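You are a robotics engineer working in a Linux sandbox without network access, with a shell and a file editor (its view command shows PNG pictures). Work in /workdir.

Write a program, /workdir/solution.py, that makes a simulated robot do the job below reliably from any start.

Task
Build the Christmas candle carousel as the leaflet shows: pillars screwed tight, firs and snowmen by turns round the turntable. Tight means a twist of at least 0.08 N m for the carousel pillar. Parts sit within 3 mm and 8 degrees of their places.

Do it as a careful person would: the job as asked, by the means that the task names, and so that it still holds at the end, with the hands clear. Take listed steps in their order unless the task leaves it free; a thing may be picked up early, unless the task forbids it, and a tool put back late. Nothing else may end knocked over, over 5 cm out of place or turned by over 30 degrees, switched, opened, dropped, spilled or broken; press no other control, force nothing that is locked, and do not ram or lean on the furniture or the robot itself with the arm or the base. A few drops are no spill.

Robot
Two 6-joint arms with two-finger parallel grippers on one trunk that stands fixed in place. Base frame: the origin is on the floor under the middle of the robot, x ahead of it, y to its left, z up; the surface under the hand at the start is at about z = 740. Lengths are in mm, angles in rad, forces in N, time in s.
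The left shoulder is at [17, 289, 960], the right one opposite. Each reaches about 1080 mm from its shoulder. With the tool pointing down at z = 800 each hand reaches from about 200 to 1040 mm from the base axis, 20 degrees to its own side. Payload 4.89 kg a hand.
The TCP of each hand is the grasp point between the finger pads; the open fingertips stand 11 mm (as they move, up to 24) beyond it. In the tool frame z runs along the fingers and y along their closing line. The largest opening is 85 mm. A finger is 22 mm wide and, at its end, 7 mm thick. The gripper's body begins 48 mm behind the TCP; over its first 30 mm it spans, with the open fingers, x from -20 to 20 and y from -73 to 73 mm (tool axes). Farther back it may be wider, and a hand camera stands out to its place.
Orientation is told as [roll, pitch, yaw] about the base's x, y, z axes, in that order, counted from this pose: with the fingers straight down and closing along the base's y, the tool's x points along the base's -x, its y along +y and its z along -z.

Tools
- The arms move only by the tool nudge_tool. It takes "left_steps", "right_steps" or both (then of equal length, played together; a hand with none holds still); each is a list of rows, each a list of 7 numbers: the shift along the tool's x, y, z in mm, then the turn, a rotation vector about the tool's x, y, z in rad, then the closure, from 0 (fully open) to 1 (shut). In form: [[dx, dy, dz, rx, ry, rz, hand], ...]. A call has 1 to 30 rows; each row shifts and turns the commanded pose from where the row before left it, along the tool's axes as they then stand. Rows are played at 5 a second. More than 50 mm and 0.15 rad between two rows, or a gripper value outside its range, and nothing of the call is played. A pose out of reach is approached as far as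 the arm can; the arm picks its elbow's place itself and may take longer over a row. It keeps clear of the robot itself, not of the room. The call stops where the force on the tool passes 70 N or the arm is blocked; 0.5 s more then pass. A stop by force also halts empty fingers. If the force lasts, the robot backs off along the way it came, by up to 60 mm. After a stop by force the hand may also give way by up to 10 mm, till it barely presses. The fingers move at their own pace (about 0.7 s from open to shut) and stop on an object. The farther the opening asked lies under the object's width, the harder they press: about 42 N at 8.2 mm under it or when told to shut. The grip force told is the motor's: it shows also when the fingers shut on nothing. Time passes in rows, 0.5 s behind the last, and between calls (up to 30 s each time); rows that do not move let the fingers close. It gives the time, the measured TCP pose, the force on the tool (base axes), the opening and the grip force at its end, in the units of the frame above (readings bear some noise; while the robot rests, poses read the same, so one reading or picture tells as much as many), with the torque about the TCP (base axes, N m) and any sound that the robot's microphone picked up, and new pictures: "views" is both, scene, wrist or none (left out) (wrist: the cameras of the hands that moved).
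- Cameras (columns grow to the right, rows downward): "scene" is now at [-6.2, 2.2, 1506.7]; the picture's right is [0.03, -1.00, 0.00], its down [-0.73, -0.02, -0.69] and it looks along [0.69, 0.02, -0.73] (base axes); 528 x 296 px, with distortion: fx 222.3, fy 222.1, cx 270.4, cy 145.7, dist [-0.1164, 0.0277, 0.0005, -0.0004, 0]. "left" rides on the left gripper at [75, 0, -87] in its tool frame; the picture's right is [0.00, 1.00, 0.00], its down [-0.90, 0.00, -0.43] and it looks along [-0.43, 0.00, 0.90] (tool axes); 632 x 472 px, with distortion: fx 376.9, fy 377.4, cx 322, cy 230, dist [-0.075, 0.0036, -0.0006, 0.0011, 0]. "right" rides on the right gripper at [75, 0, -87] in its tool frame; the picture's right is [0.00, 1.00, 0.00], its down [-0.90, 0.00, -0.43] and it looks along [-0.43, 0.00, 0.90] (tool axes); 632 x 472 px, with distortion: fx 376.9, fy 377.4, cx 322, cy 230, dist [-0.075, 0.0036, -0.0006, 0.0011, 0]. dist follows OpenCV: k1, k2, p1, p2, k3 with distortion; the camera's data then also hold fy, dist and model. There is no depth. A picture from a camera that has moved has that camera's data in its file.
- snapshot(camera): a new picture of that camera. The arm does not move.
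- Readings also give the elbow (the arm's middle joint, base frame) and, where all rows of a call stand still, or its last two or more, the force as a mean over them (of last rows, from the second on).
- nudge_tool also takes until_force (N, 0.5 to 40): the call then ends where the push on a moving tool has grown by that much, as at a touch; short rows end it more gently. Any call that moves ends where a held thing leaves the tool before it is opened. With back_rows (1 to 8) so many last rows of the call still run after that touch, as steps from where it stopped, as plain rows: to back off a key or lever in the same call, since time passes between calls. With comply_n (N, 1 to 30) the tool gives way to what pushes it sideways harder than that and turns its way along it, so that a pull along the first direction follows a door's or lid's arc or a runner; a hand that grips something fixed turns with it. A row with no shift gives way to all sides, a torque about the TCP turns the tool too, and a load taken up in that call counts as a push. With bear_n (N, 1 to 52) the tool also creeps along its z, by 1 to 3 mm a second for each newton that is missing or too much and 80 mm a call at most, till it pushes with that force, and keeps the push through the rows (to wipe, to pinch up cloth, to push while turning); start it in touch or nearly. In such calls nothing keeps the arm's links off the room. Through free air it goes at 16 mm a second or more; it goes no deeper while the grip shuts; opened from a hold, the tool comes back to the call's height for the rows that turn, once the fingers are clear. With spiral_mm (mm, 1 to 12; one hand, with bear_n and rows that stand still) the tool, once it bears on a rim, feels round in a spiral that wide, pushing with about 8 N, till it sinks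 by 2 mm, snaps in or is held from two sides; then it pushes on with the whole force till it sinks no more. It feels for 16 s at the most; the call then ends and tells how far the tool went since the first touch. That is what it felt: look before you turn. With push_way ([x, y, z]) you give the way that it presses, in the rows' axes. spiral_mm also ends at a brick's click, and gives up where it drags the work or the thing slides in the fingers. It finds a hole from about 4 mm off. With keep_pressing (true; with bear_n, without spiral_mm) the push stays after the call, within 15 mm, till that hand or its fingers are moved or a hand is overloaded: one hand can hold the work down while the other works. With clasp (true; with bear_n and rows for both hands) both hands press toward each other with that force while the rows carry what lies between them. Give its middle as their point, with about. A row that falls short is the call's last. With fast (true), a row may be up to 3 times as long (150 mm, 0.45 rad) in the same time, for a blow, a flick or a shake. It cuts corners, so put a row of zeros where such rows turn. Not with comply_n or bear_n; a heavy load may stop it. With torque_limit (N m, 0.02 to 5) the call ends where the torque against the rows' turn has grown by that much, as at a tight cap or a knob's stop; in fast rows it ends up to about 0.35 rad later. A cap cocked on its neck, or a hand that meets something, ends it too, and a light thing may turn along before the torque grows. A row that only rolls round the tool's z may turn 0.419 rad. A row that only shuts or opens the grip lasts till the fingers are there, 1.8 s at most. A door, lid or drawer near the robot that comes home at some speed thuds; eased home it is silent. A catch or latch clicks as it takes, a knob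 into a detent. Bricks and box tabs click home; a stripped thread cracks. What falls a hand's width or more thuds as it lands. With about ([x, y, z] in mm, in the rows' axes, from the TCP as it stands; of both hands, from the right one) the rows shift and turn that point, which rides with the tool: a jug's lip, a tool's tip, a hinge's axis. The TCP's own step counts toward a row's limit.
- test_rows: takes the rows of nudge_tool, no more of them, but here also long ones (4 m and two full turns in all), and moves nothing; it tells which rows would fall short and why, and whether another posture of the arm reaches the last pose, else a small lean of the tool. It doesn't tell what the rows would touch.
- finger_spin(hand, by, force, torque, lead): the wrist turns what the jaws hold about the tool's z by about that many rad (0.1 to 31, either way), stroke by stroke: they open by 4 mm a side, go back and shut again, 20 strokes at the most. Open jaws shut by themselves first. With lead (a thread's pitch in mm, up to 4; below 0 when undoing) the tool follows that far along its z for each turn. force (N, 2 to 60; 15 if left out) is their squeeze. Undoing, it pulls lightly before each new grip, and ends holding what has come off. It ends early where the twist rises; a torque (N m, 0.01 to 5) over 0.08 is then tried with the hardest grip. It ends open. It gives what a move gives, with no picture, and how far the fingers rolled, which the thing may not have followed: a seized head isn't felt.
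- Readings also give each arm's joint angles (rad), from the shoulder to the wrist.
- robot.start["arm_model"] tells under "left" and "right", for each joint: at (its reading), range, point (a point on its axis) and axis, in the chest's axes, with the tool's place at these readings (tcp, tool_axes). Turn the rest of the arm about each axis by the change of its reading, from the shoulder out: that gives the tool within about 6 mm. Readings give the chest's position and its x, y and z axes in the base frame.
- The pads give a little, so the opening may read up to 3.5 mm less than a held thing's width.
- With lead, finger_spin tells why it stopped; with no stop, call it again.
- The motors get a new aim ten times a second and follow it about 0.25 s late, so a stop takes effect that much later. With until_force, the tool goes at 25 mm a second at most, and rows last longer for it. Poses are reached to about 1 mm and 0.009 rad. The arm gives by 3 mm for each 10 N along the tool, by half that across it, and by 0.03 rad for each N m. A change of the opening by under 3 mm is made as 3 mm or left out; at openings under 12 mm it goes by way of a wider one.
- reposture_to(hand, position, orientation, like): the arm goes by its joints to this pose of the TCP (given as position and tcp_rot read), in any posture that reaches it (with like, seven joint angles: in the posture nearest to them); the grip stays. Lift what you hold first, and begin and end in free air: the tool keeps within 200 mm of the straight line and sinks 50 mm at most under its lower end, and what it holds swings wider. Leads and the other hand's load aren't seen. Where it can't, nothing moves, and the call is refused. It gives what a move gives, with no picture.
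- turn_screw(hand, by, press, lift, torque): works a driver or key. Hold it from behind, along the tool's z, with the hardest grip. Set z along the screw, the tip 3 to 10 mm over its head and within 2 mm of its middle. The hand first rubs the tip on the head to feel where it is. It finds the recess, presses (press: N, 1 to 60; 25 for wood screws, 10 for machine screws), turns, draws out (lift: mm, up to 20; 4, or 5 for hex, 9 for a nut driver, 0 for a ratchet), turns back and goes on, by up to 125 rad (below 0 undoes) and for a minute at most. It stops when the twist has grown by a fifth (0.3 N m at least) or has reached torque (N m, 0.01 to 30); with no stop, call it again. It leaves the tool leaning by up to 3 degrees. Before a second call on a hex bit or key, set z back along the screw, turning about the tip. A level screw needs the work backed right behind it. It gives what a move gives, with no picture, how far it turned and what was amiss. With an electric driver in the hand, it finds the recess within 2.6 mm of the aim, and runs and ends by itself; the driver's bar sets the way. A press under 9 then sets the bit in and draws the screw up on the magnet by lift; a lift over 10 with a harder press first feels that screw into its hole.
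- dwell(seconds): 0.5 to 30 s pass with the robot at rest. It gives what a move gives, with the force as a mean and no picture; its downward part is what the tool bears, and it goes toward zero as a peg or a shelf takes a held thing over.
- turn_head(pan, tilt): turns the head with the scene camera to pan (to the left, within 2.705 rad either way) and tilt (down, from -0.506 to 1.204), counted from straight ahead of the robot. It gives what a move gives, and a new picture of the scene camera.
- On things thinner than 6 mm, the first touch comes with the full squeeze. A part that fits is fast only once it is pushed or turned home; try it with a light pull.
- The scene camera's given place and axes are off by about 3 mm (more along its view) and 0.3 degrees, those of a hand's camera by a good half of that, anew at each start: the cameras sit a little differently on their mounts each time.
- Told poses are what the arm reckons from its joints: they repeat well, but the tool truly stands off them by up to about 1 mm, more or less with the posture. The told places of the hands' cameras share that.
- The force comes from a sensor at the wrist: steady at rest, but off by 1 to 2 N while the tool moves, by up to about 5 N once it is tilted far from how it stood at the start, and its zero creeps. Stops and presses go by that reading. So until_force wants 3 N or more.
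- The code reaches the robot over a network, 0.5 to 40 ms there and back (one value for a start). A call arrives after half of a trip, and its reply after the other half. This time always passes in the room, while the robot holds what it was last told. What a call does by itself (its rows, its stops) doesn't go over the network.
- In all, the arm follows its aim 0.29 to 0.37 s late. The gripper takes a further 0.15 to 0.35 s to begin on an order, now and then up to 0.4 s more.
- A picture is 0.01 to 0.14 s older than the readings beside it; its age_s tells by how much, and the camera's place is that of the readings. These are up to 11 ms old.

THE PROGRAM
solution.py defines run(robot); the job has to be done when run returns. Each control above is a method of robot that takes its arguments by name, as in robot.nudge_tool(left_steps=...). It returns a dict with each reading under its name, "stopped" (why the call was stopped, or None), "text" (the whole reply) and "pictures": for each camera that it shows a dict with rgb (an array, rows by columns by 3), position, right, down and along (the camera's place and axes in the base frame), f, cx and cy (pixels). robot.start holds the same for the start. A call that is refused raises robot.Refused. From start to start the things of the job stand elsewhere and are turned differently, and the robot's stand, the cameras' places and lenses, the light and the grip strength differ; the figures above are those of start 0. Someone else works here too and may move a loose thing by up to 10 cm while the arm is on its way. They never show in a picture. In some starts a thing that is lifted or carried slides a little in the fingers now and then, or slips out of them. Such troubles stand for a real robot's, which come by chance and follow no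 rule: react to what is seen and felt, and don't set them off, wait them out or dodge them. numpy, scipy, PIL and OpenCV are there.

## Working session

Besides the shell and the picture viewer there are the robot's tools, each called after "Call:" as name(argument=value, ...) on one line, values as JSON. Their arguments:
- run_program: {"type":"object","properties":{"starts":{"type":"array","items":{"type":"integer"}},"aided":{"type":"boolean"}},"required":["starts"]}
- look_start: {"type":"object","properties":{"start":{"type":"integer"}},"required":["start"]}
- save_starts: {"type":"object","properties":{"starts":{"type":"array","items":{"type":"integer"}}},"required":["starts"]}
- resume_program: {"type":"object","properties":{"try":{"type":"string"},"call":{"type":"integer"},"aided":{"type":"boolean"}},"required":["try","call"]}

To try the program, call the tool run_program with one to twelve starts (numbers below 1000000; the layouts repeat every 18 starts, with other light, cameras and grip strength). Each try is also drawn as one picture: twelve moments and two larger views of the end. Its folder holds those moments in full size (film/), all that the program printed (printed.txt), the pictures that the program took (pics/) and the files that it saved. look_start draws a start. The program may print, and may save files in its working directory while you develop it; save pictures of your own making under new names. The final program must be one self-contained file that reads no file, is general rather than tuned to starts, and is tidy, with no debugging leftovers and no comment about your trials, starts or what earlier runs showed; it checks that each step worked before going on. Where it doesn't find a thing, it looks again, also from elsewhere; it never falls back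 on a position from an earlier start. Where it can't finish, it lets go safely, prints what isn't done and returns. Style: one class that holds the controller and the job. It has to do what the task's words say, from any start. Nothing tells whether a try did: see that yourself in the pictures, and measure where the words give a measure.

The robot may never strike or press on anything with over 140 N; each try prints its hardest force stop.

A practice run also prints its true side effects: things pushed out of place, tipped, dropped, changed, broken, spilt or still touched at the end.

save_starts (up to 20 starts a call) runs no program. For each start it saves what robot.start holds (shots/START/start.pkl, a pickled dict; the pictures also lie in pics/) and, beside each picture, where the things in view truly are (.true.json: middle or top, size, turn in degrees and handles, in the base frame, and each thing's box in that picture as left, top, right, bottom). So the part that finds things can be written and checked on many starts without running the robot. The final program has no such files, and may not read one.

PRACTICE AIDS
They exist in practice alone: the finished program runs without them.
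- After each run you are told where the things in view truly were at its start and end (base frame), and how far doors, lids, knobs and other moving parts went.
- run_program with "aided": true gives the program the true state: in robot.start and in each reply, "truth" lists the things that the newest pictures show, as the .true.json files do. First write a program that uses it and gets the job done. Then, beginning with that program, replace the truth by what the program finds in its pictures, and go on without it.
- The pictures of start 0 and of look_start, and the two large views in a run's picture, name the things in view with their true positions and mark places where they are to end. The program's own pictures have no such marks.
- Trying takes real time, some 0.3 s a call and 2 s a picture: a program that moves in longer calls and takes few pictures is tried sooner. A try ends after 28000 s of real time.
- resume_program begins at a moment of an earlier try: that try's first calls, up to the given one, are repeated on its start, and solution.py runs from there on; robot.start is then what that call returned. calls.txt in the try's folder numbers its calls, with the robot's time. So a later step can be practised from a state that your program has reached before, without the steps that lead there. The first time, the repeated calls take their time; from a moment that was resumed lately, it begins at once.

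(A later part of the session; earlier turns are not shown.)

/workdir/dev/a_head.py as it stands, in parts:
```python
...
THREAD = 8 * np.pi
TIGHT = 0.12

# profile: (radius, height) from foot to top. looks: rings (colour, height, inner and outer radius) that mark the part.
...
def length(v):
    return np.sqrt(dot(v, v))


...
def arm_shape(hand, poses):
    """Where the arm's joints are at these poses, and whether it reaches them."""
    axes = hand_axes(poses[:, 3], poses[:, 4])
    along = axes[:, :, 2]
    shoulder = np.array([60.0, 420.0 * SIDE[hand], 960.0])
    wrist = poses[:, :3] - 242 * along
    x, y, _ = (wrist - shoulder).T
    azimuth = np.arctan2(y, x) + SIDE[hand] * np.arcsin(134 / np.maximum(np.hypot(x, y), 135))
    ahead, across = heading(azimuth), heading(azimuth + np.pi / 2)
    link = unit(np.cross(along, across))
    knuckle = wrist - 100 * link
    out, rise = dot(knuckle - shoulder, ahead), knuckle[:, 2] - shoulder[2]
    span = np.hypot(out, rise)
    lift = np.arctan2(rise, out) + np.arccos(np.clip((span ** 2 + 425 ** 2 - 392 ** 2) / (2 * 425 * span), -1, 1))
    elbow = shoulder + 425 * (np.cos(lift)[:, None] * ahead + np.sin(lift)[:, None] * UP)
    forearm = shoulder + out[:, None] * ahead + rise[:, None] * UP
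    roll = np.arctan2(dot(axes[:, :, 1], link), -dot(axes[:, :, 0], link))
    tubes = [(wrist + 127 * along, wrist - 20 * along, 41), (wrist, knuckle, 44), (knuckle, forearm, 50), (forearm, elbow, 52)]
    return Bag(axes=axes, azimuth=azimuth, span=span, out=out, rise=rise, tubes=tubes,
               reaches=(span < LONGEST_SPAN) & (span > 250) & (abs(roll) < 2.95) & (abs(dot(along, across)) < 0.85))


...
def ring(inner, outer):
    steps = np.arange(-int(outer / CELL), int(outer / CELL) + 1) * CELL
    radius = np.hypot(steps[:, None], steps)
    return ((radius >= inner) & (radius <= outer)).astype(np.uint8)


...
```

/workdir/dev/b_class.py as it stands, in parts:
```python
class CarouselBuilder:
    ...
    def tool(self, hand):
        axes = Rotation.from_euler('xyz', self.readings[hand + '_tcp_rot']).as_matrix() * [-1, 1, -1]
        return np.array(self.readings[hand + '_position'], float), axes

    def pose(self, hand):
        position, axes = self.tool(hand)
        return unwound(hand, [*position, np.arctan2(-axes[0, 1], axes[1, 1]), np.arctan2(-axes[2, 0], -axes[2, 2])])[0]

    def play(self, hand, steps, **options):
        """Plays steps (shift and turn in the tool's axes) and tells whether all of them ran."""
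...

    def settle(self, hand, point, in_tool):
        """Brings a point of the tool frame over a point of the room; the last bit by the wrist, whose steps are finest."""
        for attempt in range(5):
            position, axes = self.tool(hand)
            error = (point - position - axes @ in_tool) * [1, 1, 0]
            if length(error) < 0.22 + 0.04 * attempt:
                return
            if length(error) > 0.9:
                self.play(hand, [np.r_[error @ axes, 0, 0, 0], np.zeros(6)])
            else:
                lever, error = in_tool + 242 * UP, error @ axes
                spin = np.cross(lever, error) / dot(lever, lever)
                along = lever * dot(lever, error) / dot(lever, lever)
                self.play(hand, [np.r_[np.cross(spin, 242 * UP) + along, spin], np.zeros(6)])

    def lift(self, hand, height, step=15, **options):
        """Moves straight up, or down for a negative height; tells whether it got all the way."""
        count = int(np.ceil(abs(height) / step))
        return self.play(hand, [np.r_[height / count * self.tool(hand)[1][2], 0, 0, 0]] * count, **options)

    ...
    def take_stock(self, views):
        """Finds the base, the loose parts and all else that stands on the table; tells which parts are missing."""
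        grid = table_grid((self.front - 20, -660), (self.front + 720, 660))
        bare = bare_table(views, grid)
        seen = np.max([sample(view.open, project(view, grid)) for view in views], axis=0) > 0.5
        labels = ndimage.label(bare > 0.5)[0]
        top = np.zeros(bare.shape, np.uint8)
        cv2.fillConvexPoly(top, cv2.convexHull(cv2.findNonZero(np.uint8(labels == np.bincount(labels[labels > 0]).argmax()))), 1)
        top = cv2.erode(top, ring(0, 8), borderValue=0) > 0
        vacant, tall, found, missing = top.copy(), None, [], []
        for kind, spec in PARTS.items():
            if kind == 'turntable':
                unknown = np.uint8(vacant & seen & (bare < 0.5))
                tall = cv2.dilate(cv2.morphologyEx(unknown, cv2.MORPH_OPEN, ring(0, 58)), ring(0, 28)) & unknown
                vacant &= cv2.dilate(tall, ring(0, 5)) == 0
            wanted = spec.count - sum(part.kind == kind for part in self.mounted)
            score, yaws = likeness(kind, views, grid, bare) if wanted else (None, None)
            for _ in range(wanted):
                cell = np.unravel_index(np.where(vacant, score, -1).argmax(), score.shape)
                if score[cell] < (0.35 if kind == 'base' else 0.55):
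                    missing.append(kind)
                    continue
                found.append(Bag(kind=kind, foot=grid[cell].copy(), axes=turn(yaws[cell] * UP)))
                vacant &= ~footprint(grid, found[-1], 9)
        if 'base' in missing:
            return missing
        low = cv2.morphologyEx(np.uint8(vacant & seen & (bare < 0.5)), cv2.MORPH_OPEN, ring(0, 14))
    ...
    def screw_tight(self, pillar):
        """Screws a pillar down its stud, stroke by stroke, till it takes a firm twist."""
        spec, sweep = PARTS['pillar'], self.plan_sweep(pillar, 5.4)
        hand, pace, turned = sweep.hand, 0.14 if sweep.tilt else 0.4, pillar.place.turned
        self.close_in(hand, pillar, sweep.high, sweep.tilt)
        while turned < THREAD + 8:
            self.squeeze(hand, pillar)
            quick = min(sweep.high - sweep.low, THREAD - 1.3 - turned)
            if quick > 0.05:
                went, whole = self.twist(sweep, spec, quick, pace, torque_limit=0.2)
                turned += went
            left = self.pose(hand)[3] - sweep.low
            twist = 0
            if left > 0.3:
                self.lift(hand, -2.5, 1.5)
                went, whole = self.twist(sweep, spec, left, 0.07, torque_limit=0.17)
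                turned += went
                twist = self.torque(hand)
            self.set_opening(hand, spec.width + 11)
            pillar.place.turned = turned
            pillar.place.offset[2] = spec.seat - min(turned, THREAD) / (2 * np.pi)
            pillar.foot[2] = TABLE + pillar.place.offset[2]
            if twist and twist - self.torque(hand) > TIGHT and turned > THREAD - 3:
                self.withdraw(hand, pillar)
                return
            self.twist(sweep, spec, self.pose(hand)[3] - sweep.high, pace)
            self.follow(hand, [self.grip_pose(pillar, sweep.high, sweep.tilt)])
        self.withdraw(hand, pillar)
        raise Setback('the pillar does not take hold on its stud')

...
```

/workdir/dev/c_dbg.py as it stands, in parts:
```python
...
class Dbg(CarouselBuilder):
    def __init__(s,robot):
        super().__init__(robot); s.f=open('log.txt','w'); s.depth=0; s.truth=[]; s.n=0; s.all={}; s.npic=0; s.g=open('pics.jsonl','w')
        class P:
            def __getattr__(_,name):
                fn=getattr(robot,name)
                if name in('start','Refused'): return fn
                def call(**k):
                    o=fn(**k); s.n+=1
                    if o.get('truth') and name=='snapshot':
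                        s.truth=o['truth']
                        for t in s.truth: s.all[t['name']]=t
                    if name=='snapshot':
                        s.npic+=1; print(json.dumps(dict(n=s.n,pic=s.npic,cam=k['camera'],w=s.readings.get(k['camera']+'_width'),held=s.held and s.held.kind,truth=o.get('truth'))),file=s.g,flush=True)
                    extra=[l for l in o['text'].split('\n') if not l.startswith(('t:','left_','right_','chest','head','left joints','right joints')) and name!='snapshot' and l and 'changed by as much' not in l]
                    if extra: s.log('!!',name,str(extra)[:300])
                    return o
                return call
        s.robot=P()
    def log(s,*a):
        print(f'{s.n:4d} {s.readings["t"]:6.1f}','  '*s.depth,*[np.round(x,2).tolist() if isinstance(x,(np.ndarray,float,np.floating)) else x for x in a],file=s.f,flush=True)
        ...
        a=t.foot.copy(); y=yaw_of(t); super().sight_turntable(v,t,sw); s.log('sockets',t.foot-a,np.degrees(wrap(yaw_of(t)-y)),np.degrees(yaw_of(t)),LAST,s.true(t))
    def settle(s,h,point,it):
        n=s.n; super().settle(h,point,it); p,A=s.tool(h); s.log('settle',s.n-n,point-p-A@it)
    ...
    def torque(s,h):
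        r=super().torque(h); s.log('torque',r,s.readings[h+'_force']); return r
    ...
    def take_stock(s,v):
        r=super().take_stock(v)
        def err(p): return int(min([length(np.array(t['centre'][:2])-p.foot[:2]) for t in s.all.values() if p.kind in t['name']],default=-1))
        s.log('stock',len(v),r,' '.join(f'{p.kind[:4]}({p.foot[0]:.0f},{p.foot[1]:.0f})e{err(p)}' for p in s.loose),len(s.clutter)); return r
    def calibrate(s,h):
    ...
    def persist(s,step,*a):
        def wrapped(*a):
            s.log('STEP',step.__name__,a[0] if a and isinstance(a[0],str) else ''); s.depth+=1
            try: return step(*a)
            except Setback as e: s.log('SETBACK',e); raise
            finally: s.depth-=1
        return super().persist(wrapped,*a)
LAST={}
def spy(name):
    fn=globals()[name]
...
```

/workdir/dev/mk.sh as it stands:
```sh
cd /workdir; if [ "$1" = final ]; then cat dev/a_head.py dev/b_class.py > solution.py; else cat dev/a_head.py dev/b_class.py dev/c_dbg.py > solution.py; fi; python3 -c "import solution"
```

```bash
cd /workdir && python3 - <<'E'
s=open('dev/a_head.py').read()
s=s.replace("TIGHT = 0.12","TIGHT = 0.1\nJOINT_STEP = 2 * np.pi / 4096")
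s=s.replace("""rise=rise, tubes=tubes,
""","""rise=rise, tubes=tubes,
               pivots=np.stack([knuckle, wrist], 1), hinges=np.stack([across, link], 1),
""")
open('dev/a_head.py','w').write(s)
s=open('dev/b_class.py').read()
a=s.index("    def settle("); b=s.index("    def lift(")
s=s[:a]+'''    def settle(self, hand, point, in_tool):
        """Brings a point of the tool frame over a point of the room, the last bit by whole steps of two wrist joints."""
        for _ in range(4):
            position, axes = self.tool(hand)
            tip, arm = position + axes @ in_tool, arm_shape(hand, self.pose(hand)[None])
            spins, pivots, error = JOINT_STEP * arm.hinges[0], arm.pivots[0], (point - tip) * [1, 1, 0]
            counts = np.round(np.linalg.lstsq(np.cross(spins, tip - pivots)[:, :2].T, error[:2], rcond=0.2)[0])
            if not counts.any() or length(error) < 0.25:
                return
            step = (error, np.zeros(3)) if length(error) > 1.6 else (counts @ np.cross(spins, position - pivots), counts @ spins)
            self.play(hand, [(np.array(step) @ axes).ravel(), np.zeros(6)])

'''+s[b:]
s=s.replace("twist - self.torque(hand) > TIGHT","self.torque(hand) - twist > TIGHT")
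s=s.replace("top = cv2.erode(top, ring(0, 8), borderValue=0) > 0","top = cv2.erode(top, ring(0, 12), borderValue=0) > 0")
s=s.replace("np.where(vacant, score, -1).argmax()","np.where(vacant & (length(grid[..., :2]) < 1090), score, -1).argmax()")
open('dev/b_class.py','w').write(s)
s=open('dev/c_dbg.py').read()
s=s.replace("for t in s.truth: s.all[t['name']]=t","s.all=(s.all+[s.truth])[-8:]").replace("s.all={}","s.all=[]; s.bad=0")
s=s.replace("for t in s.all.values() if","for T in s.all for t in T if")
s=s.replace("""            except Setback as e: s.log('SETBACK',e); raise
""","""            except Setback as e:
                s.log('SETBACK',e); s.bad+=1
                if s.bad>=4: raise RuntimeError('too many setbacks')
                raise
""")
s=s.replace("""f'{p.kind[:4]}({p.foot[0]:.0f},{p.foot[1]:.0f})e{err(p)}' for p in s.loose)""","""f'{p.kind[:4]}({p.foot[0]:.0f},{p.foot[1]:.0f})e{err(p)}' for p in s.loose if err(p)>5 or err(p)<0)""")
open('dev/c_dbg.py','w').write(s)
E
sh dev/mk.sh; python3 dev/plantest.py 22 2>&1 | tail -3
```

```text
== 22 455.0 [] err 6.7 -0.3 1068 37311 7.1
pill:l0,23,h70(0s) [l0,5.4] pill:l0.15,23,h70(0s) [l0,5.4] turn:r0,23,h200(1s) [l0,1.6] side178 snow:r0.3,18,h253(3s) fir:r0.4,19,h253(3s) snow:r0.3,19,h53(1s) fir:r0.4,19,h53v(2s) cand:l0.2,21,h201(1s) cand:l0,21,h201(1s) cand:l0.2,22,h161(1s) cand:r0.2,23,h51(0s) brid:r0,21,h251(0s) fini:l0,19,h207(1s) fini:l0,19,h232(1s) fan:l0.2,24,h251(0s)
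```

Call:
run_program(starts=[0,19,20,22,23,24,25,27], aided=true)

```text
start 0: the program ran to its end; ended at 944 s after 552 calls; force stops 0; side effects: py fan is still touched; picture: runs/013_start0/film.png
truly, at the start (base frame, mm): carousel base middle [713.0, -68.0, 755.0], turned -105.0 degrees; finial middle [849.0, 279.0, 754.0], turned -177.0 degrees; finial middle [870.0, -87.0, 754.0], turned 179.0 degrees; carousel turntable middle [820.0, -277.0, 835.0], turned 59.0 degrees; wooden fir middle [658.0, -225.0, 768.0], turned 178.0 degrees; wooden snowman middle [540.0, 68.0, 767.0], turned -154.0 degrees; wooden fir middle [639.0, -362.0, 768.0], turned -145.0 degrees; wooden snowman middle [665.0, -312.0, 767.0], turned -125.0 degrees; carousel bridge middle [560.0, -93.0, 746.0], turned -81.0 degrees; fan wheel middle [647.0, 215.0, 760.0], turned -32.0 degrees; short candle middle [612.0, -253.0, 771.0], turned 57.0 degrees; short candle middle [483.0, -312.0, 771.0], turned -29.0 degrees; short candle middle [545.0, -300.0, 775.0], turned -90.0 degrees; short candle middle [566.0, -406.0, 771.0], turned 83.0 degrees; carousel pillar middle [819.0, 122.0, 814.0], turned -89.0 degrees; carousel pillar middle [867.0, 177.0, 814.0], turned -54.0 degrees
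truly, at the end (base frame, mm): carousel base middle [711.0, -71.0, 755.0], turned -107.0 degrees; finial middle [691.0, -134.0, 910.0], turned 78.0 degrees; finial middle [731.0, -8.0, 910.0], turned -121.0 degrees; carousel turntable middle [711.0, -71.0, 856.0], turned 164.0 degrees; wooden fir middle [742.0, -80.0, 794.0], turned -23.0 degrees; wooden snowman middle [702.0, -102.0, 793.0], turned -68.0 degrees; wooden fir middle [680.0, -62.0, 794.0], turned -115.0 degrees; wooden snowman middle [719.0, -40.0, 793.0], turned 168.0 degrees; carousel bridge middle [710.0, -70.0, 889.0], turned -107.0 degrees; fan wheel middle [712.0, -70.0, 992.0], turned -55.0 degrees; short candle middle [774.0, -37.0, 789.0], turned 102.0 degrees; short candle middle [677.0, -7.0, 789.0], turned -21.0 degrees; short candle middle [744.0, -135.0, 789.0], turned -10.0 degrees; short candle middle [647.0, -104.0, 789.0], turned 105.0 degrees; carousel pillar middle [730.0, -8.0, 833.0], turned -97.0 degrees; carousel pillar middle [691.0, -134.0, 833.0], turned -75.0 degrees
Setback: the base is not where it was seen
Setback: there is no free way for the left hand
Setback: there is no free way for the left hand
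Setback: there is no free way for the left hand
Setback: there is no free way for the left hand
FAILED Setback('there is no free way for the left hand')

start 19: the program ran to its end; ended at 558 s after 312 calls; force stops 0; side effects: none; picture: runs/013_start19/film.png
truly, at the start (base frame, mm): carousel base middle [821.0, 32.0, 755.0], turned -94.0 degrees; finial middle [681.0, 85.0, 754.0], turned 57.0 degrees; finial middle [854.0, 223.0, 754.0], turned -147.0 degrees; carousel turntable middle [898.0, -163.0, 835.0], turned -79.0 degrees; wooden fir middle [665.0, -53.0, 768.0], turned -138.0 degrees; wooden snowman middle [676.0, 164.0, 767.0], turned 75.0 degrees; wooden fir middle [846.0, -262.0, 768.0], turned 67.0 degrees; wooden snowman middle [668.0, 11.0, 767.0], turned -134.0 degrees; carousel bridge middle [572.0, 28.0, 746.0], turned -115.0 degrees; fan wheel middle [655.0, 409.0, 760.0], turned -15.0 degrees; short candle middle [745.0, -168.0, 771.0], turned -50.0 degrees; short candle middle [586.0, -142.0, 775.0], turned -101.0 degrees; short candle middle [696.0, -101.0, 771.0], turned -143.0 degrees; short candle middle [595.0, -282.0, 771.0], turned 49.0 degrees; carousel pillar middle [798.0, 177.0, 814.0], turned -73.0 degrees; carousel pillar middle [722.0, 252.0, 814.0], turned -83.0 degrees
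truly, at the end (base frame, mm): carousel base middle [822.0, 30.0, 755.0], turned -93.0 degrees; finial middle [681.0, 85.0, 754.0], turned 57.0 degrees; finial middle [854.0, 223.0, 754.0], turned -147.0 degrees; carousel turntable middle [926.0, -77.0, 842.0], turned -48.0 degrees; wooden fir middle [665.0, -53.0, 768.0], turned -138.0 degrees; wooden snowman middle [676.0, 164.0, 767.0], turned 75.0 degrees; wooden fir middle [846.0, -262.0, 768.0], turned 67.0 degrees; wooden snowman middle [668.0, 11.0, 767.0], turned -134.0 degrees; carousel bridge middle [572.0, 28.0, 746.0], turned -115.0 degrees; fan wheel middle [655.0, 409.0, 760.0], turned -15.0 degrees; short candle middle [745.0, -168.0, 771.0], turned -50.0 degrees; short candle middle [586.0, -142.0, 775.0], turned -101.0 degrees; short candle middle [696.0, -101.0, 771.0], turned -143.0 degrees; short candle middle [595.0, -282.0, 771.0], turned 49.0 degrees; carousel pillar middle [826.0, 96.0, 833.0], turned -79.0 degrees; carousel pillar middle [818.0, -36.0, 833.0], turned -105.0 degrees
Setback: the turntable does not go into its place
Setback: the turntable is not where it was seen
Setback: the turntable is not where it was seen
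FAILED RuntimeError('too many setbacks')

start 20: the program ran to its end; ended at 940 s after 555 calls; force stops 0; side effects: none; picture: runs/013_start20/film.png
truly, at the start (base frame, mm): carousel base middle [781.0, 58.0, 755.0], turned -3.0 degrees; finial middle [595.0, -12.0, 754.0], turned -86.0 degrees; finial middle [588.0, 99.0, 754.0], turned -78.0 degrees; carousel turntable middle [753.0, -132.0, 835.0], turned 65.0 degrees; wooden fir middle [636.0, -29.0, 768.0], turned -8.0 degrees; wooden snowman middle [745.0, -231.0, 767.0], turned 26.0 degrees; wooden fir middle [642.0, -274.0, 768.0], turned -156.0 degrees; wooden snowman middle [650.0, -111.0, 767.0], turned 33.0 degrees; carousel bridge middle [517.0, 49.0, 746.0], turned -85.0 degrees; fan wheel middle [620.0, 294.0, 760.0], turned 75.0 degrees; short candle middle [511.0, -92.0, 775.0], turned -94.0 degrees; short candle middle [649.0, -166.0, 771.0], turned 89.0 degrees; short candle middle [650.0, -201.0, 771.0], turned 9.0 degrees; short candle middle [567.0, -263.0, 771.0], turned -154.0 degrees; carousel pillar middle [846.0, 220.0, 814.0], turned -123.0 degrees; carousel pillar middle [765.0, 282.0, 814.0], turned -127.0 degrees
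truly, at the end (base frame, mm): carousel base middle [784.0, 54.0, 755.0], turned -5.0 degrees; finial middle [850.0, 47.0, 910.0], turned -64.0 degrees; finial middle [719.0, 60.0, 910.0], turned -64.0 degrees; carousel turntable middle [784.0, 54.0, 856.0], turned 166.0 degrees; wooden fir middle [792.0, 85.0, 794.0], turned -139.0 degrees; wooden snowman middle [753.0, 62.0, 793.0], turned -5.0 degrees; wooden fir middle [777.0, 23.0, 794.0], turned -72.0 degrees; carousel bridge middle [784.0, 54.0, 889.0], turned -5.0 degrees; fan wheel middle [784.0, 54.0, 951.0], turned 60.0 degrees; short candle middle [738.0, 109.0, 789.0], turned -106.0 degrees; short candle middle [840.0, 100.0, 789.0], turned 36.0 degrees; short candle middle [831.0, -2.0, 789.0], turned 113.0 degrees; short candle middle [729.0, 8.0, 789.0], turned -94.0 degrees; carousel pillar middle [719.0, 60.0, 833.0], turned -144.0 degrees

start 22: the program ran to its end; ended at 521 s after 299 calls; force stops 0; side effects: py table is still touched; picture: runs/013_start22/film.png
truly, at the start (base frame, mm): carousel base middle [713.0, 71.0, 755.0], turned -92.0 degrees; finial middle [817.0, 379.0, 754.0], turned 46.0 degrees; finial middle [830.0, 227.0, 754.0], turned -148.0 degrees; carousel turntable middle [835.0, -167.0, 835.0], turned 176.0 degrees; wooden fir middle [802.0, -79.0, 768.0], turned -152.0 degrees; wooden snowman middle [850.0, -48.0, 767.0], turned 59.0 degrees; wooden fir middle [714.0, -327.0, 768.0], turned -7.0 degrees; wooden snowman middle [498.0, -340.0, 767.0], turned -155.0 degrees; carousel bridge middle [532.0, 68.0, 746.0], turned 60.0 degrees; fan wheel middle [643.0, 335.0, 760.0], turned -109.0 degrees; short candle middle [725.0, -126.0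, 771.0], turned 86.0 degrees; short candle middle [497.0, -147.0, 771.0], turned 132.0 degrees; short candle middle [609.0, -269.0, 771.0], turned -70.0 degrees; short candle middle [621.0, -359.0, 771.0], turned -128.0 degrees; carousel pillar middle [859.0, 99.0, 814.0], turned -60.0 degrees; carousel pillar middle [842.0, 165.0, 814.0], turned -89.0 degrees
truly, at the end (base frame, mm): carousel base middle [716.0, 68.0, 755.0], turned -94.0 degrees; finial middle [817.0, 379.0, 754.0], turned 46.0 degrees; finial middle [830.0, 227.0, 754.0], turned -148.0 degrees; carousel turntable middle [718.0, 67.0, 864.0], turned -161.0 degrees; wooden fir middle [802.0, -79.0, 768.0], turned -152.0 degrees; wooden snowman middle [850.0, -48.0, 767.0], turned 59.0 degrees; wooden fir middle [714.0, -327.0, 768.0], turned -7.0 degrees; carousel bridge middle [532.0, 68.0, 746.0], turned 60.0 degrees; fan wheel middle [643.0, 335.0, 760.0], turned -109.0 degrees; short candle middle [725.0, -126.0, 771.0], turned 86.0 degrees; short candle middle [497.0, -147.0, 771.0], turned 132.0 degrees; short candle middle [609.0, -269.0, 771.0], turned -70.0 degrees; carousel pillar middle [711.0, 2.0, 833.0], turned -64.0 degrees; carousel pillar middle [720.0, 133.0, 833.0], turned -79.0 degrees; carousel leaflet middle [1016.0, 80.0, 873.0], turned -88.0 degrees; card holder middle [545.0, -180.0, 749.0], turned -90.0 degrees
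Setback: the turntable slipped out
Setback: the turntable does not go into its place
Setback: there is no free way for the right hand
Setback: there is no free way for the right hand
Setback: there is no free way for the right hand
FAILED Setback('there is no free way for the right hand')

start 23: the program ran to its end; ended at 1150 s after 680 calls; force stops 0; side effects: py bridge is still touched; picture: runs/013_start23/film.png
truly, at the start (base frame, mm): carousel base middle [792.0, -11.0, 755.0], turned -89.0 degrees; finial middle [801.0, 118.0, 754.0], turned -178.0 degrees; finial middle [949.0, 168.0, 754.0], turned -151.0 degrees; carousel turntable middle [931.0, -189.0, 835.0], turned -130.0 degrees; wooden fir middle [765.0, -133.0, 768.0], turned -89.0 degrees; wooden snowman middle [716.0, -430.0, 767.0], turned -52.0 degrees; wooden fir middle [776.0, -401.0, 768.0], turned 59.0 degrees; wooden snowman middle [865.0, -297.0, 767.0], turned 9.0 degrees; carousel bridge middle [644.0, -17.0, 746.0], turned -78.0 degrees; fan wheel middle [770.0, 385.0, 760.0], turned 175.0 degrees; short candle middle [730.0, -291.0, 771.0], turned -150.0 degrees; short candle middle [708.0, -209.0, 771.0], turned -44.0 degrees; short candle middle [590.0, -219.0, 771.0], turned 111.0 degrees; short candle middle [786.0, -314.0, 771.0], turned -83.0 degrees; carousel pillar middle [825.0, 229.0, 814.0], turned -91.0 degrees; carousel pillar middle [878.0, 226.0, 814.0], turned -62.0 degrees
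truly, at the end (base frame, mm): carousel base middle [791.0, -6.0, 755.0], turned -97.0 degrees; finial middle [801.0, 118.0, 754.0], turned -178.0 degrees; finial middle [949.0, 168.0, 754.0], turned -151.0 degrees; carousel turntable middle [791.0, -6.0, 856.0], turned -7.0 degrees; wooden fir middle [824.0, -10.0, 794.0], turned 76.0 degrees; wooden snowman middle [795.0, 26.0, 793.0], turned -126.0 degrees; wooden fir middle [759.0, -3.0, 794.0], turned 59.0 degrees; wooden snowman middle [788.0, -39.0, 793.0], turned 100.0 degrees; carousel bridge middle [782.0, -107.0, 964.0], turned 83.0 degrees; fan wheel middle [770.0, 385.0, 760.0], turned 175.0 degrees; short candle middle [836.0, -63.0, 789.0], turned 0.0 degrees; short candle middle [848.0, 38.0, 789.0], turned -164.0 degrees; short candle middle [747.0, 51.0, 789.0], turned 88.0 degrees; short candle middle [734.0, -51.0, 789.0], turned -60.0 degrees; carousel pillar middle [783.0, -72.0, 833.0], turned -114.0 degrees; carousel pillar middle [799.0, 59.0, 833.0], turned -74.0 degrees
Setback: the pillar does not go into its place
Setback: the bridge does not go into its place
Setback: there is no free way for the right hand
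Setback: there is no free way for the right hand
Setback: there is no free way for the right hand
Setback: there is no free way for the right hand
FAILED Setback('there is no free way for the right hand')

start 24: the program ran to its end; ended at 569 s after 305 calls; force stops 0; side effects: none; picture: runs/013_start24/film.png
truly, at the start (base frame, mm): carousel base middle [781.0, 50.0, 755.0], turned 178.0 degrees; finial middle [520.0, -90.0, 754.0], turned 76.0 degrees; finial middle [669.0, 306.0, 754.0], turned 59.0 degrees; carousel turntable middle [797.0, -221.0, 835.0], turned -52.0 degrees; wooden fir middle [637.0, -130.0, 768.0], turned 101.0 degrees; wooden snowman middle [481.0, -136.0, 767.0], turned 81.0 degrees; wooden fir middle [650.0, -333.0, 768.0], turned -131.0 degrees; wooden snowman middle [655.0, -11.0, 767.0], turned 160.0 degrees; carousel bridge middle [600.0, 79.0, 746.0], turned -94.0 degrees; fan wheel middle [545.0, 279.0, 760.0], turned 11.0 degrees; short candle middle [574.0, -48.0, 771.0], turned 64.0 degrees; short candle middle [574.0, -175.0, 775.0], turned -91.0 degrees; short candle middle [552.0, -318.0, 771.0], turned -44.0 degrees; short candle middle [495.0, -268.0, 771.0], turned -120.0 degrees; carousel pillar middle [725.0, 220.0, 814.0], turned -87.0 degrees; carousel pillar middle [812.0, 304.0, 814.0], turned -58.0 degrees
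truly, at the end (base frame, mm): carousel base middle [751.0, 84.0, 755.0], turned -156.0 degrees; finial middle [515.0, -89.0, 754.0], turned 78.0 degrees; finial middle [669.0, 306.0, 754.0], turned 59.0 degrees; carousel turntable middle [572.0, -71.0, 844.0], turned -64.0 degrees; wooden fir middle [644.0, -133.0, 768.0], turned 121.0 degrees; wooden snowman middle [481.0, -136.0, 767.0], turned 81.0 degrees; wooden fir middle [650.0, -333.0, 768.0], turned -131.0 degrees; wooden snowman middle [655.0, -11.0, 767.0], turned 160.0 degrees; carousel bridge middle [600.0, 79.0, 746.0], turned -94.0 degrees; fan wheel middle [545.0, 279.0, 760.0], turned 11.0 degrees; short candle middle [573.0, -43.0, 771.0], turned 59.0 degrees; short candle middle [574.0, -175.0, 775.0], turned -91.0 degrees; short candle middle [552.0, -318.0, 771.0], turned -44.0 degrees; short candle middle [495.0, -268.0, 771.0], turned -120.0 degrees; carousel pillar middle [812.0, 110.0, 833.0], turned -66.0 degrees; carousel pillar middle [691.0, 57.0, 833.0], turned -50.0 degrees
Setback: the base is not where it was seen
Setback: the fingers did not close on the turntable
Setback: the fingers did not close on the turntable
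FAILED RuntimeError('too many setbacks')

start 25: the program ran to its end; ended at 925 s after 541 calls; force stops 0; side effects: py fan is still touched; picture: runs/013_start25/film.png
truly, at the start (base frame, mm): carousel base middle [685.0, 2.0, 755.0], turned -87.0 degrees; finial middle [788.0, 150.0, 754.0], turned -128.0 degrees; finial middle [569.0, 137.0, 754.0], turned 42.0 degrees; carousel turntable middle [760.0, -241.0, 835.0], turned 150.0 degrees; wooden fir middle [638.0, -161.0, 768.0], turned 6.0 degrees; wooden snowman middle [817.0, -96.0, 767.0], turned 20.0 degrees; wooden fir middle [609.0, -332.0, 768.0], turned 5.0 degrees; wooden snowman middle [556.0, -119.0, 767.0], turned 101.0 degrees; carousel bridge middle [524.0, -7.0, 746.0], turned -91.0 degrees; fan wheel middle [613.0, 277.0, 760.0], turned -72.0 degrees; short candle middle [490.0, -151.0, 771.0], turned -132.0 degrees; short candle middle [650.0, -249.0, 771.0], turned 160.0 degrees; short candle middle [482.0, -292.0, 771.0], turned 87.0 degrees; short candle middle [535.0, -363.0, 771.0], turned -144.0 degrees; carousel pillar middle [743.0, 171.0, 814.0], turned -77.0 degrees; carousel pillar middle [764.0, 241.0, 814.0], turned -63.0 degrees
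truly, at the end (base frame, mm): carousel base middle [687.0, -1.0, 755.0], turned -91.0 degrees; finial middle [688.0, 65.0, 910.0], turned 149.0 degrees; finial middle [685.0, -67.0, 910.0], turned 94.0 degrees; carousel turntable middle [687.0, -1.0, 856.0], turned -88.0 degrees; wooden fir middle [709.0, 0.0, 795.0], turned -133.0 degrees; wooden snowman middle [686.0, 31.0, 793.0], turned -74.0 degrees; wooden fir middle [655.0, -2.0, 794.0], turned 12.0 degrees; wooden snowman middle [688.0, -33.0, 793.0], turned -108.0 degrees; carousel bridge middle [687.0, 0.0, 889.0], turned -91.0 degrees; fan wheel middle [686.0, 0.0, 991.0], turned -87.0 degrees; short candle middle [737.0, -53.0, 789.0], turned 3.0 degrees; short candle middle [739.0, 49.0, 789.0], turned 175.0 degrees; short candle middle [637.0, 51.0, 789.0], turned 110.0 degrees; short candle middle [634.0, -51.0, 789.0], turned -114.0 degrees; carousel pillar middle [685.0, -67.0, 833.0], turned -103.0 degrees; carousel pillar middle [688.0, 65.0, 833.0], turned -80.0 degrees
Setback: the snowman is not where it was seen
Setback: the fan is not where it was seen
Setback: the base is not where it was seen
Setback: there is no free way for the left hand
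Setback: there is no free way for the left hand
Setback: there is no free way for the left hand
FAILED Setback('there is no free way for the left hand')

start 27: the program ran to its end; ended at 860 s after 512 calls; force stops 0; side effects: py fan is still touched; picture: runs/013_start27/film.png
truly, at the start (base frame, mm): carousel base middle [740.0, 14.0, 755.0], turned -93.0 degrees; finial middle [936.0, 141.0, 754.0], turned -159.0 degrees; finial middle [916.0, -10.0, 754.0], turned -81.0 degrees; carousel turntable middle [895.0, -190.0, 835.0], turned 52.0 degrees; wooden fir middle [869.0, -50.0, 768.0], turned 88.0 degrees; wooden snowman middle [674.0, -207.0, 767.0], turned -131.0 degrees; wooden fir middle [763.0, -230.0, 768.0], turned -96.0 degrees; wooden snowman middle [688.0, -298.0, 767.0], turned 120.0 degrees; carousel bridge middle [587.0, 51.0, 746.0], turned 89.0 degrees; fan wheel middle [623.0, 360.0, 760.0], turned -78.0 degrees; short candle middle [648.0, -140.0, 771.0], turned -146.0 degrees; short candle middle [702.0, -138.0, 771.0], turned -59.0 degrees; short candle middle [545.0, -198.0, 771.0], turned -70.0 degrees; short candle middle [784.0, -151.0, 771.0], turned 6.0 degrees; carousel pillar middle [814.0, 153.0, 814.0], turned -95.0 degrees; carousel pillar middle [747.0, 207.0, 814.0], turned -97.0 degrees
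truly, at the end (base frame, mm): carousel base middle [740.0, 16.0, 755.0], turned -93.0 degrees; finial middle [738.0, -50.0, 910.0], turned 112.0 degrees; finial middle [743.0, 82.0, 910.0], turned -21.0 degrees; carousel turntable middle [741.0, 16.0, 856.0], turned 178.0 degrees; wooden snowman middle [739.0, -16.0, 793.0], turned -51.0 degrees; wooden fir middle [709.0, 17.0, 794.0], turned -104.0 degrees; wooden snowman middle [742.0, 48.0, 793.0], turned 39.0 degrees; carousel bridge middle [740.0, 16.0, 889.0], turned 88.0 degrees; fan wheel middle [738.0, 15.0, 992.0], turned -108.0 degrees; short candle middle [691.0, 69.0, 789.0], turned -138.0 degrees; short candle middle [790.0, -37.0, 789.0], turned 76.0 degrees; short candle middle [687.0, -33.0, 789.0], turned -56.0 degrees; short candle middle [793.0, 65.0, 789.0], turned 14.0 degrees; carousel pillar middle [743.0, 82.0, 833.0], turned -98.0 degrees; carousel pillar middle [737.0, -50.0, 833.0], turned -110.0 degrees; card holder middle [595.0, -230.0, 749.0], turned -90.0 degrees
Setback: the base is not where it was seen
Setback: there is no free way for the left hand
Setback: there is no free way for the left hand
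Setback: there is no free way for the left hand
Setback: there is no free way for the left hand
FAILED Setback('there is no free way for the left hand')
```

```bash
cd /workdir; sed -n '5,400p' runs/013_start20/log.txt | grep -v -E "twist|torque|!!" | sed -E 's/np.float64//g; s/ +/ /g' | cut -c1-190 | awk 'NR>24' | head -150
```

```text
 121 227.3 sink pillar 21.92 seat 22 entry 30 [-1.4, -0.8, -0.5]
 124 230.4 STEP screw_tight 
 124 230.4 sweep left 0 -3.02 2.38
 127 237.7 sight pillar True [716.74, 60.99, 762.08] moved [-0.39, 0.72, 0.0] {'out': 0.68} true d[-0.7, -1.0, 0.4] z762.0 tilt0 yaw-142.0
 133 246.6 settle 4 [0.24, 0.09, -1.02]
 161 310.8 STEP find_base_again left
 164 315.2 base True [785.63, 54.21, 739.97] 174.82 moved [0.53, -0.15, -0.12] 0.6 {'cup': 0.91}
 164 315.2 STEP mount_part turntable
 164 315.2 plan turntable [755.0, -132.5, 740.0] ('left', 0.15, 0, (23.3), [-0.52, -0.26]) 0.33
 167 320.0 sight turntable True [754.47, -132.34, 740.0] moved [-0.53, 0.16, 0.0] {'out': 0.95, 'soc': 0.24} true d[-1.5, 0.3, 0.1] z740.0 tilt0 yaw65.0
 169 324.6 settle 0 [-0.08, 0.04, -0.66]
 172 327.5 held turntable d [-0.12, 0.64, 0.02] up [-0.156, -0.002, -0.988] w 4.9 {'out': 0.95, 'soc': 0.24} true d[-1.7, 0.3, -0.1] z774.0 tilt0 yaw65.0
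 174 331.0 base True [785.62, 53.72, 740.05] 174.89 moved [-0.02, -0.49, 0.09] 0.06 {'cup': 1.0}
 174 331.0 held turntable d [-0.34, -1.06, 0.05] up [-0.155, -0.001, -0.988] w 4.9 {'out': 0.66, 'soc': 0.21} true d[-1.2, 0.5, 0.5] z791.0 tilt0 yaw80.0
 179 336.9 settle 4 [0.07, -0.52, 0.45]
 180 340.9 sink turntable 20.86 seat 21 entry 30 [0.1, -0.6, 0.2]
 183 343.8 STEP present 
 183 343.8 STEP mount_part snowman
 183 343.8 plan snowman [650.0, -110.0, 740.0] ('left', 0.4, 0, (17.9), [-0.52, 1.31]) 0.59
 186 349.5 sight snowman True [652.01, -111.69, 740.0] moved [2.01, -1.69, 0.0] {'out': 0.59} true d[-2.0, 0.7, 0.0] z740.0 tilt0 yaw33.0
 188 353.9 settle 0 [-0.06, -0.09, 0.18]
 191 356.8 held snowman d [-0.31, 0.35, 0.13] up [-0.39, 0.002, -0.921] w 21.6 {'out': 0.44} true d[-1.8, 0.6, 0.3] z775.0 tilt0 yaw33.0
 193 361.4 base True [785.46, 54.35, 740.26] 174.88 moved [-0.15, 0.64, 0.21] -0.01 {'cup': 0.63}
 193 361.4 sockets [-0.4, -0.05, 0.0] 0.27 -9.97 {'cup': 0.63, 'soc': 0.15} true d[-1.1, -0.3, -0.1] z761.0 tilt0 yaw80.0
 193 361.4 held snowman d [0.17, -1.24, -0.07] up [-0.39, 0.005, -0.921] w 21.6 {'out': 0.41} true d[-1.5, -2.0, 0.4] z793.0 tilt0 yaw138.0
 198 367.1 settle 4 [0.25, 0.11, 0.05]
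 199 370.6 sink snowman 24.16 seat 26 entry 33 [0.4, -0.4, 3.4]
 202 373.5 STEP present 
 202 373.5 sweep left 0 -1.07 0.47
 205 378.6 sight turntable True [784.8, 54.5, 761.26] moved [-0.26, 0.2, 0.0] {'out': 0.83, 'soc': 0.21} true d[-0.8, -0.5, -0.1] z761.0 tilt0 yaw79.0
 211 387.5 settle 4 [-0.1, -0.3, 0.76]
 217 395.8 sockets [0.8, 0.1, 0.0] -0.18 -95.18 {'out': 0.83, 'soc': 0.21} true d[-0.6, -0.6, -0.1] z761.0 tilt0 yaw-5.0
 217 395.8 STEP mount_part fir
 217 395.8 plan fir [637.5, -27.5, 740.0] ('right', 0.3, 0, (18.4), [0.39, 1.44]) 0.86
 221 407.4 sight fir True [637.0, -29.26, 740.0] moved [-0.5, -1.76, 0.0] {'out': 0.79} true d[-1.0, 0.3, 0.0] z740.0 tilt0 yaw-8.0
 227 416.0 settle 4 [-0.31, -0.79, -0.7]
 230 419.1 held fir d [0.21, -0.09, -0.06] up [-0.296, -0.001, -0.955] w 23.5 {'out': 0.56} true d[-0.4, 0.8, 0.2] z775.0 tilt0 yaw-8.0
 232 422.7 base True [785.32, 52.74, 739.84] 175.0 moved [-0.14, -1.61, -0.42] 0.12 {'cup': 0.44}
 232 422.7 sockets [-0.2, -0.4, 0.0] 1.97 -93.09 {'cup': 0.44, 'soc': 0.13} true d[-0.1, 1.7, 0.3] z761.0 tilt0 yaw-5.0
 232 422.7 held fir d [0.41, -0.62, -0.12] up [-0.295, -0.001, -0.955] w 23.5 {'out': 0.7} true d[-0.6, 1.0, -0.3] z794.0 tilt1 yaw52.0
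 237 428.6 settle 4 [0.37, 0.74, 0.76]
 238 431.2 sink fir 30.04 seat 26 entry 33 [0.1, 0.5, 1.8]
 242 436.0 STEP present 
 242 436.0 sweep right 0 -0.41 1.25
 245 440.1 sight turntable True [784.88, 52.03, 760.84] moved [-0.24, -0.32, 0.0] {'out': 0.85, 'soc': 0.11} true d[-0.9, 2.0, 0.3] z761.0 tilt0 yaw-4.0
 251 448.8 settle 4 [-0.32, 0.13, 0.34]
 257 457.5 sockets [0.05, 0.55, 0.0] -0.54 174.44 {'out': 0.85, 'soc': 0.14} true d[0.1, 0.4, 0.3] z761.0 tilt0 yaw-96.0
 257 457.5 STEP mount_part snowman
 257 457.5 plan snowman [745.0, -230.0, 740.0] ('right', 0.4, 0, (18.3), [0.13, 1.31]) 0.42
 260 463.4 sight snowman True [745.16, -231.72, 740.0] moved [0.16, -1.72, 0.0] {'out': 0.57} true d[-0.2, 0.7, 0.0] z740.0 tilt0 yaw26.0
 262 467.6 settle 0 [-0.19, 0.07, -0.32]
 265 470.7 held snowman d [-0.54, -0.01, 0.23] up [-0.391, 0.003, -0.92] w 21.6 {'out': 0.43} true d[-0.5, 0.9, 0.2] z775.0 tilt0 yaw26.0
 267 474.6 base True [785.01, 52.66, 739.89] 174.7 moved [-0.31, -0.08, 0.05] -0.31 {'cup': 0.62}
 267 474.6 sockets [-0.35, -0.9, 0.0] 1.25 175.39 {'cup': 0.62, 'soc': 0.12} true d[0.3, 1.2, 0.3] z761.0 tilt0 yaw-96.0
 267 474.6 held snowman d [0.45, -0.65, -0.19] up [-0.392, 0.004, -0.92] w 21.6 {'out': 0.43} true d[-1.3, 0.7, 0.4] z793.0 tilt0 yaw94.0
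 269 477.1 settle 1 [-0.13, -0.08, 0.07]
 270 480.6 sink snowman 24.85 seat 26 entry 33 [0.4, 3.1, 3.5]
 273 483.5 STEP present 
 273 483.5 sweep right 0 -0.39 1.24
 276 488.1 sight turntable True [784.99, 49.62, 760.89] moved [0.33, -2.14, 0.0] {'out': 0.86, 'soc': 0.09} true d[-1.0, 4.4, 0.3] z761.0 tilt0 yaw-96.0
 281 495.7 settle 3 [0.09, 0.02, -0.01]
 287 504.0 sockets [2.0, 2.05, 0.0] -13.61 74.8 {'out': 0.86, 'soc': 0.09} true d[-3.0, 1.3, 0.3] z761.0 tilt0 yaw170.0
 287 504.0 sweep right 0 0.31 0.53
 290 508.7 sight turntable True [781.37, 52.91, 760.89] moved [-5.62, 1.24, 0.0] {'out': 0.77, 'soc': 0.09} true d[2.6, 0.1, 0.3] z761.0 tilt0 yaw170.0
 296 517.6 settle 4 [0.07, 0.21, 0.09]
 302 523.9 sockets [-1.3, 0.85, 0.0] 1.25 86.03 {'out': 0.77, 'soc': 0.09} true d[3.9, 0.2, 0.3] z761.0 tilt0 yaw168.0
 302 523.9 STEP mount_part fir
 302 523.9 plan fir [642.5, -275.0, 740.0] ('right', 0.4, 0, (18.6), [0.0, 1.44]) 1.3
 305 530.7 sight fir True [643.05, -274.71, 740.0] moved [0.55, 0.29, 0.0] {'out': 0.72} true d[-1.0, 0.7, 0.0] z740.0 tilt0 yaw-156.0
 311 539.4 settle 4 [0.04, 0.29, -0.42]
 314 542.3 held fir d [-0.05, 0.16, 0.02] up [-0.39, 0.002, -0.921] w 24.0 {'out': 0.55} true d[-0.7, 0.3, -0.4] z775.0 tilt0 yaw-156.0
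 316 547.7 base True [784.96, 52.81, 739.8] 174.74 moved [-0.05, 0.15, -0.09] 0.04 {'cup': 0.54}
 316 547.7 sockets [-0.2, -0.45, 0.0] -9.04 77.03 {'cup': 0.54, 'soc': 0.09} true d[-0.8, 1.6, 0.4] z761.0 tilt0 yaw168.0
 316 547.7 held fir d [0.63, -0.87, -0.26] up [-0.39, 0.003, -0.921] w 24.0 {'out': 0.67} true d[-0.3, 0.1, -0.4] z791.0 tilt0 yaw-75.0
 321 553.4 settle 4 [0.35, -0.31, 0.1]
 322 556.9 sink fir 25.2 seat 26 entry 33 [0.3, 0.3, 2.2]
 325 560.0 STEP mount_part candle
 325 560.0 plan candle [650.0, -165.0, 740.0] ('left', 0.1, 0, (20.7), [-1.18, -2.09]) 0.68
 329 572.9 sight candle True [650.52, -166.95, 740.0] moved [0.52, -1.95, 0.0] {'out': 0.75} true d[-1.5, 1.0, 0.2] z740.0 tilt0 yaw89.0
 335 581.1 settle 4 [0.36, -0.45, 1.44]
 338 584.0 held candle d [-0.11, 0.07, 0.01] up [-0.097, 0.002, -0.995] w 15.9 {'out': 0.58} true d[-1.0, 1.6, 0.7] z775.0 tilt1 yaw89.0
 340 594.0 base True [785.21, 53.46, 739.95] 174.88 moved [0.25, 0.65, 0.15] 0.14 {'cup': 0.44}
 340 594.0 held candle d [1.39, 0.35, -0.13] up [-0.097, 0.0, -0.995] w 15.9 {'out': 0.61} true d[0.2, 0.4, 0.6] z791.0 tilt0 yaw36.0
 341 595.5 settle 0 [-0.01, -0.02, -0.75]
 342 598.2 sink candle 28.95 seat 18 entry 31 [0.0, -0.5, 1.1]
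 344 599.1 base True [784.96, 53.4, 739.87] 174.86 moved [-0.25, -0.06, -0.09] -0.02 {'cup': 0.39}
 344 599.1 held candle d [0.01, -0.07, -0.0] up [-0.098, -0.001, -0.995] w 15.9 {'out': 0.58} true d[0.5, 0.6, 0.3] z775.0 tilt1 yaw36.0
 349 604.5 settle 4 [0.33, 0.45, 0.16]
 350 608.8 sink candle 17.94 seat 18 entry 31 [-0.1, -0.1, 1.5]
 353 611.7 STEP mount_part candle
 353 611.7 plan candle [650.0, -200.0, 740.0] ('right', 0.1, 0, (22.3), [0.13, 1.96]) 1.53
 357 623.5 sight candle True [650.93, -201.63, 740.0] moved [0.93, -1.63, 0.0] {'out': 0.88} true d[-0.9, 0.6, 0.2] z740.0 tilt0 yaw9.0
 363 631.9 settle 4 [0.75, 0.42, -0.06]
 366 634.8 held candle d [-0.21, 0.21, 0.02] up [-0.098, -0.002, -0.995] w 15.9 {'out': 0.78} true d[-0.4, 0.3, 0.0] z775.0 tilt0 yaw9.0
 368 640.9 base True [785.39, 53.13, 740.25] 174.41 moved [0.43, -0.27, 0.39] -0.45 {'cup': 0.26}
 368 640.9 held candle d [0.97, -0.69, -0.09] up [-0.098, 0.001, -0.995] w 15.9 {'out': 0.6} true d[-0.3, 0.1, -0.0] z790.0 tilt1 yaw113.0
 370 643.4 settle 1 [-0.03, -0.09, 0.06]
 371 648.2 sink candle 17.54 seat 18 entry 31 [0.3, 0.4, 1.2]
 374 651.1 STEP mount_part candle
 374 651.1 plan candle [512.5, -90.0, 740.0] ('left', 0.1, 0, (22.5), [-0.92, -1.18]) 0.25
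 378 663.0 sight candle True [514.05, -95.05, 740.0] moved [1.55, -5.05, 0.0] {'out': 0.68} true d[-3.0, 3.1, 4.2] z744.0 tilt0 yaw-94.0
 384 671.4 settle 4 [-0.18, -0.2, -0.36]
 387 674.3 held candle d [0.94, 0.38, -0.09] up [-0.099, -0.001, -0.995] w 15.9 {'out': 0.63} true d[-3.2, 2.8, 3.9] z779.0 tilt0 yaw-93.0
 389 680.9 base True [785.62, 53.52, 740.1] 174.89 moved [0.23, 0.39, -0.15] 0.48 {'cup': 0.31}
 389 680.9 held candle d [0.23, 0.23, -0.02] up [-0.098, -0.001, -0.995] w 15.9 {'out': 0.54} true d[-1.8, 3.0, 4.4] z796.0 tilt1 yaw-108.0
 394 686.7 settle 4 [0.36, 0.1, 0.31]
 395 689.6 sink candle 26.99 seat 18 entry 31 [0.9, -0.1, 1.2]
 398 692.7 base True [785.15, 53.3, 740.21] 174.96 moved [-0.47, -0.22, 0.11] 0.07 {'cup': 0.24}
 398 692.7 held candle d [-0.07, -0.17, 0.01] up [-0.097, -0.0, -0.995] w 15.9 {'out': 0.56} true d[-1.5, 2.6, 4.6] z779.0 tilt0 yaw-108.0
 399 693.9 settle 0 [0.07, 0.0, -0.48]
 400 697.0 sink candle 26.68 seat 18 entry 31 [0.9, -0.2, 1.0]
 407 705.0 settle 4 [-0.43, -0.0, -0.48]
 408 708.1 sink candle 25.48 seat 18 entry 31 [0.7, -1.2, 0.6]
 415 716.2 settle 4 [-0.45, 0.21, 0.51]
 416 718.8 sink candle 26.59 seat 18 entry 31 [0.8, -0.5, 1.4]
 421 724.7 settle 2 [-0.18, 0.14, 0.72]
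 422 727.5 sink candle 26.69 seat 18 entry 31 [0.7, -0.8, 1.0]
 429 735.6 settle 4 [-0.56, -0.15, 0.22]
 430 738.8 sink candle 24.89 seat 18 entry 31 [0.9, -1.4, 1.0]
 434 744.6 STEP mount_part candle
 434 744.6 plan candle [567.5, -262.5, 740.0] ('right', 0.1, 0, (22.5), [0.0, 1.05]) 0.32
 438 754.4 sight candle True [568.46, -262.72, 740.0] moved [0.96, -0.22, 0.0] {'out': 0.88} true d[-1.5, -0.3, 0.2] z740.0 tilt0 yaw-154.0
 441 759.5 settle 1 [0.16, -0.12, -0.06]
 444 762.5 held candle d [0.11, 0.02, -0.01] up [-0.101, -0.003, -0.995] w 15.9 {'out': 0.61} true d[-1.3, 0.3, 0.5] z775.0 tilt0 yaw-154.0
 446 766.5 base True [784.96, 53.14, 739.99] 174.69 moved [-0.2, -0.16, -0.23] -0.28 {'cup': 0.32}
 446 766.5 held candle d [0.41, -0.4, -0.04] up [-0.103, -0.001, -0.995] w 15.9 {'out': 0.66} true d[-0.9, 0.1, 0.9] z790.0 tilt0 yaw-94.0
 451 772.1 settle 4 [-0.13, 0.43, -0.22]
 452 774.7 sink candle 28.82 seat 18 entry 31 [0.9, 0.8, 0.3]
 454 775.6 base True [784.92, 53.25, 739.95] 174.68 moved [-0.03, 0.1, -0.04] -0.01 {'cup': 0.27}
 454 775.6 held candle d [0.08, 0.08, -0.01] up [-0.104, 0.0, -0.995] w 15.9 {'out': 0.65} true d[-1.0, -0.1, 0.1] z775.0 tilt0 yaw-93.0
 456 777.8 settle 1 [-0.19, -0.02, -0.05]
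 457 782.6 sink candle 17.95 seat 18 entry 31 [0.1, 0.5, 1.6]
 460 785.4 STEP mount_part bridge
 460 785.4 plan bridge [517.5, 50.0, 740.0] ('left', 0, 30, (20.9), [-1.51, -0.09]) 0.21
 464 796.6 sight bridge True [517.69, 46.53, 740.0] moved [0.19, -3.47, 0.0] {'out': 0.89} true d[-0.7, 2.5, 0.0] z740.0 tilt0 yaw-85.0
 466 801.7 settle 0 [-0.02, 0.2, -0.2]
 469 804.8 held bridge d [1.42, 0.89, -0.11] up [-0.0, 0.005, -1.0] w 24.0 {'out': 0.84} true d[-1.0, 0.7, -0.3] z775.0 tilt1 yaw-85.0
 471 810.2 base True [785.57, 53.99, 739.97] 174.73 moved [0.65, 0.74, 0.03] 0.05 {'cup': 0.33}
 471 810.2 held bridge d [-0.83, -0.99, 0.01] up [-0.001, 0.005, -1.0] w 24.0 {'out': 0.66} true d[-2.1, -0.4, -0.5] z972.0 tilt0 yaw-6.0
 473 811.9 base True [785.3, 54.2, 739.92] 174.82 moved [-0.27, 0.21, -0.05] 0.09 {'cup': 0.46}
 473 811.9 held bridge d [0.28, 0.03, -0.01] up [-0.001, 0.005, -1.0] w 24.0 {'out': 0.73} true d[-1.7, 0.0, 0.2] z954.0 tilt0 yaw-5.0
 478 817.4 settle 4 [0.04, -0.21, 0.17]
 482 828.9 sink bridge 143.31 seat 143.5 entry 211 [0.4, -0.2, 1.7]
 485 831.4 STEP mount_part finial
 485 831.4 plan finial [595.0, -12.5, 740.0] ('left', 0.2, 0, (19.1), [-0.52, -0.13]) 0.89
 488 836.7 sight finial True [596.1, -12.15, 740.0] moved [1.1, 0.35, 0.0] {'out': 0.88} true d[-1.1, 0.1, -0.4] z740.0 tilt0 yaw-86.0
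 493 844.5 settle 3 [-0.2, -0.06, 0.14]
 496 847.4 held finial d [-0.34, 0.15, 0.07] up [-0.199, -0.007, -0.98] w 19.7 {'out': 0.74} true d[-1.7, 0.4, -0.3] z775.0 tilt0 yaw-86.0
 498 852.6 base True [785.77, 53.98, 740.0] 174.85 moved [0.46, -0.22, 0.08] 0.03 {'cup': 0.28}
 498 852.6 held finial d [0.08, 0.03, -0.02] up [-0.199, -0.007, -0.98] w 19.7 {'out': 0.78} true d[-1.6, -0.5, 0.1] z926.0 tilt0 yaw-64.0
```

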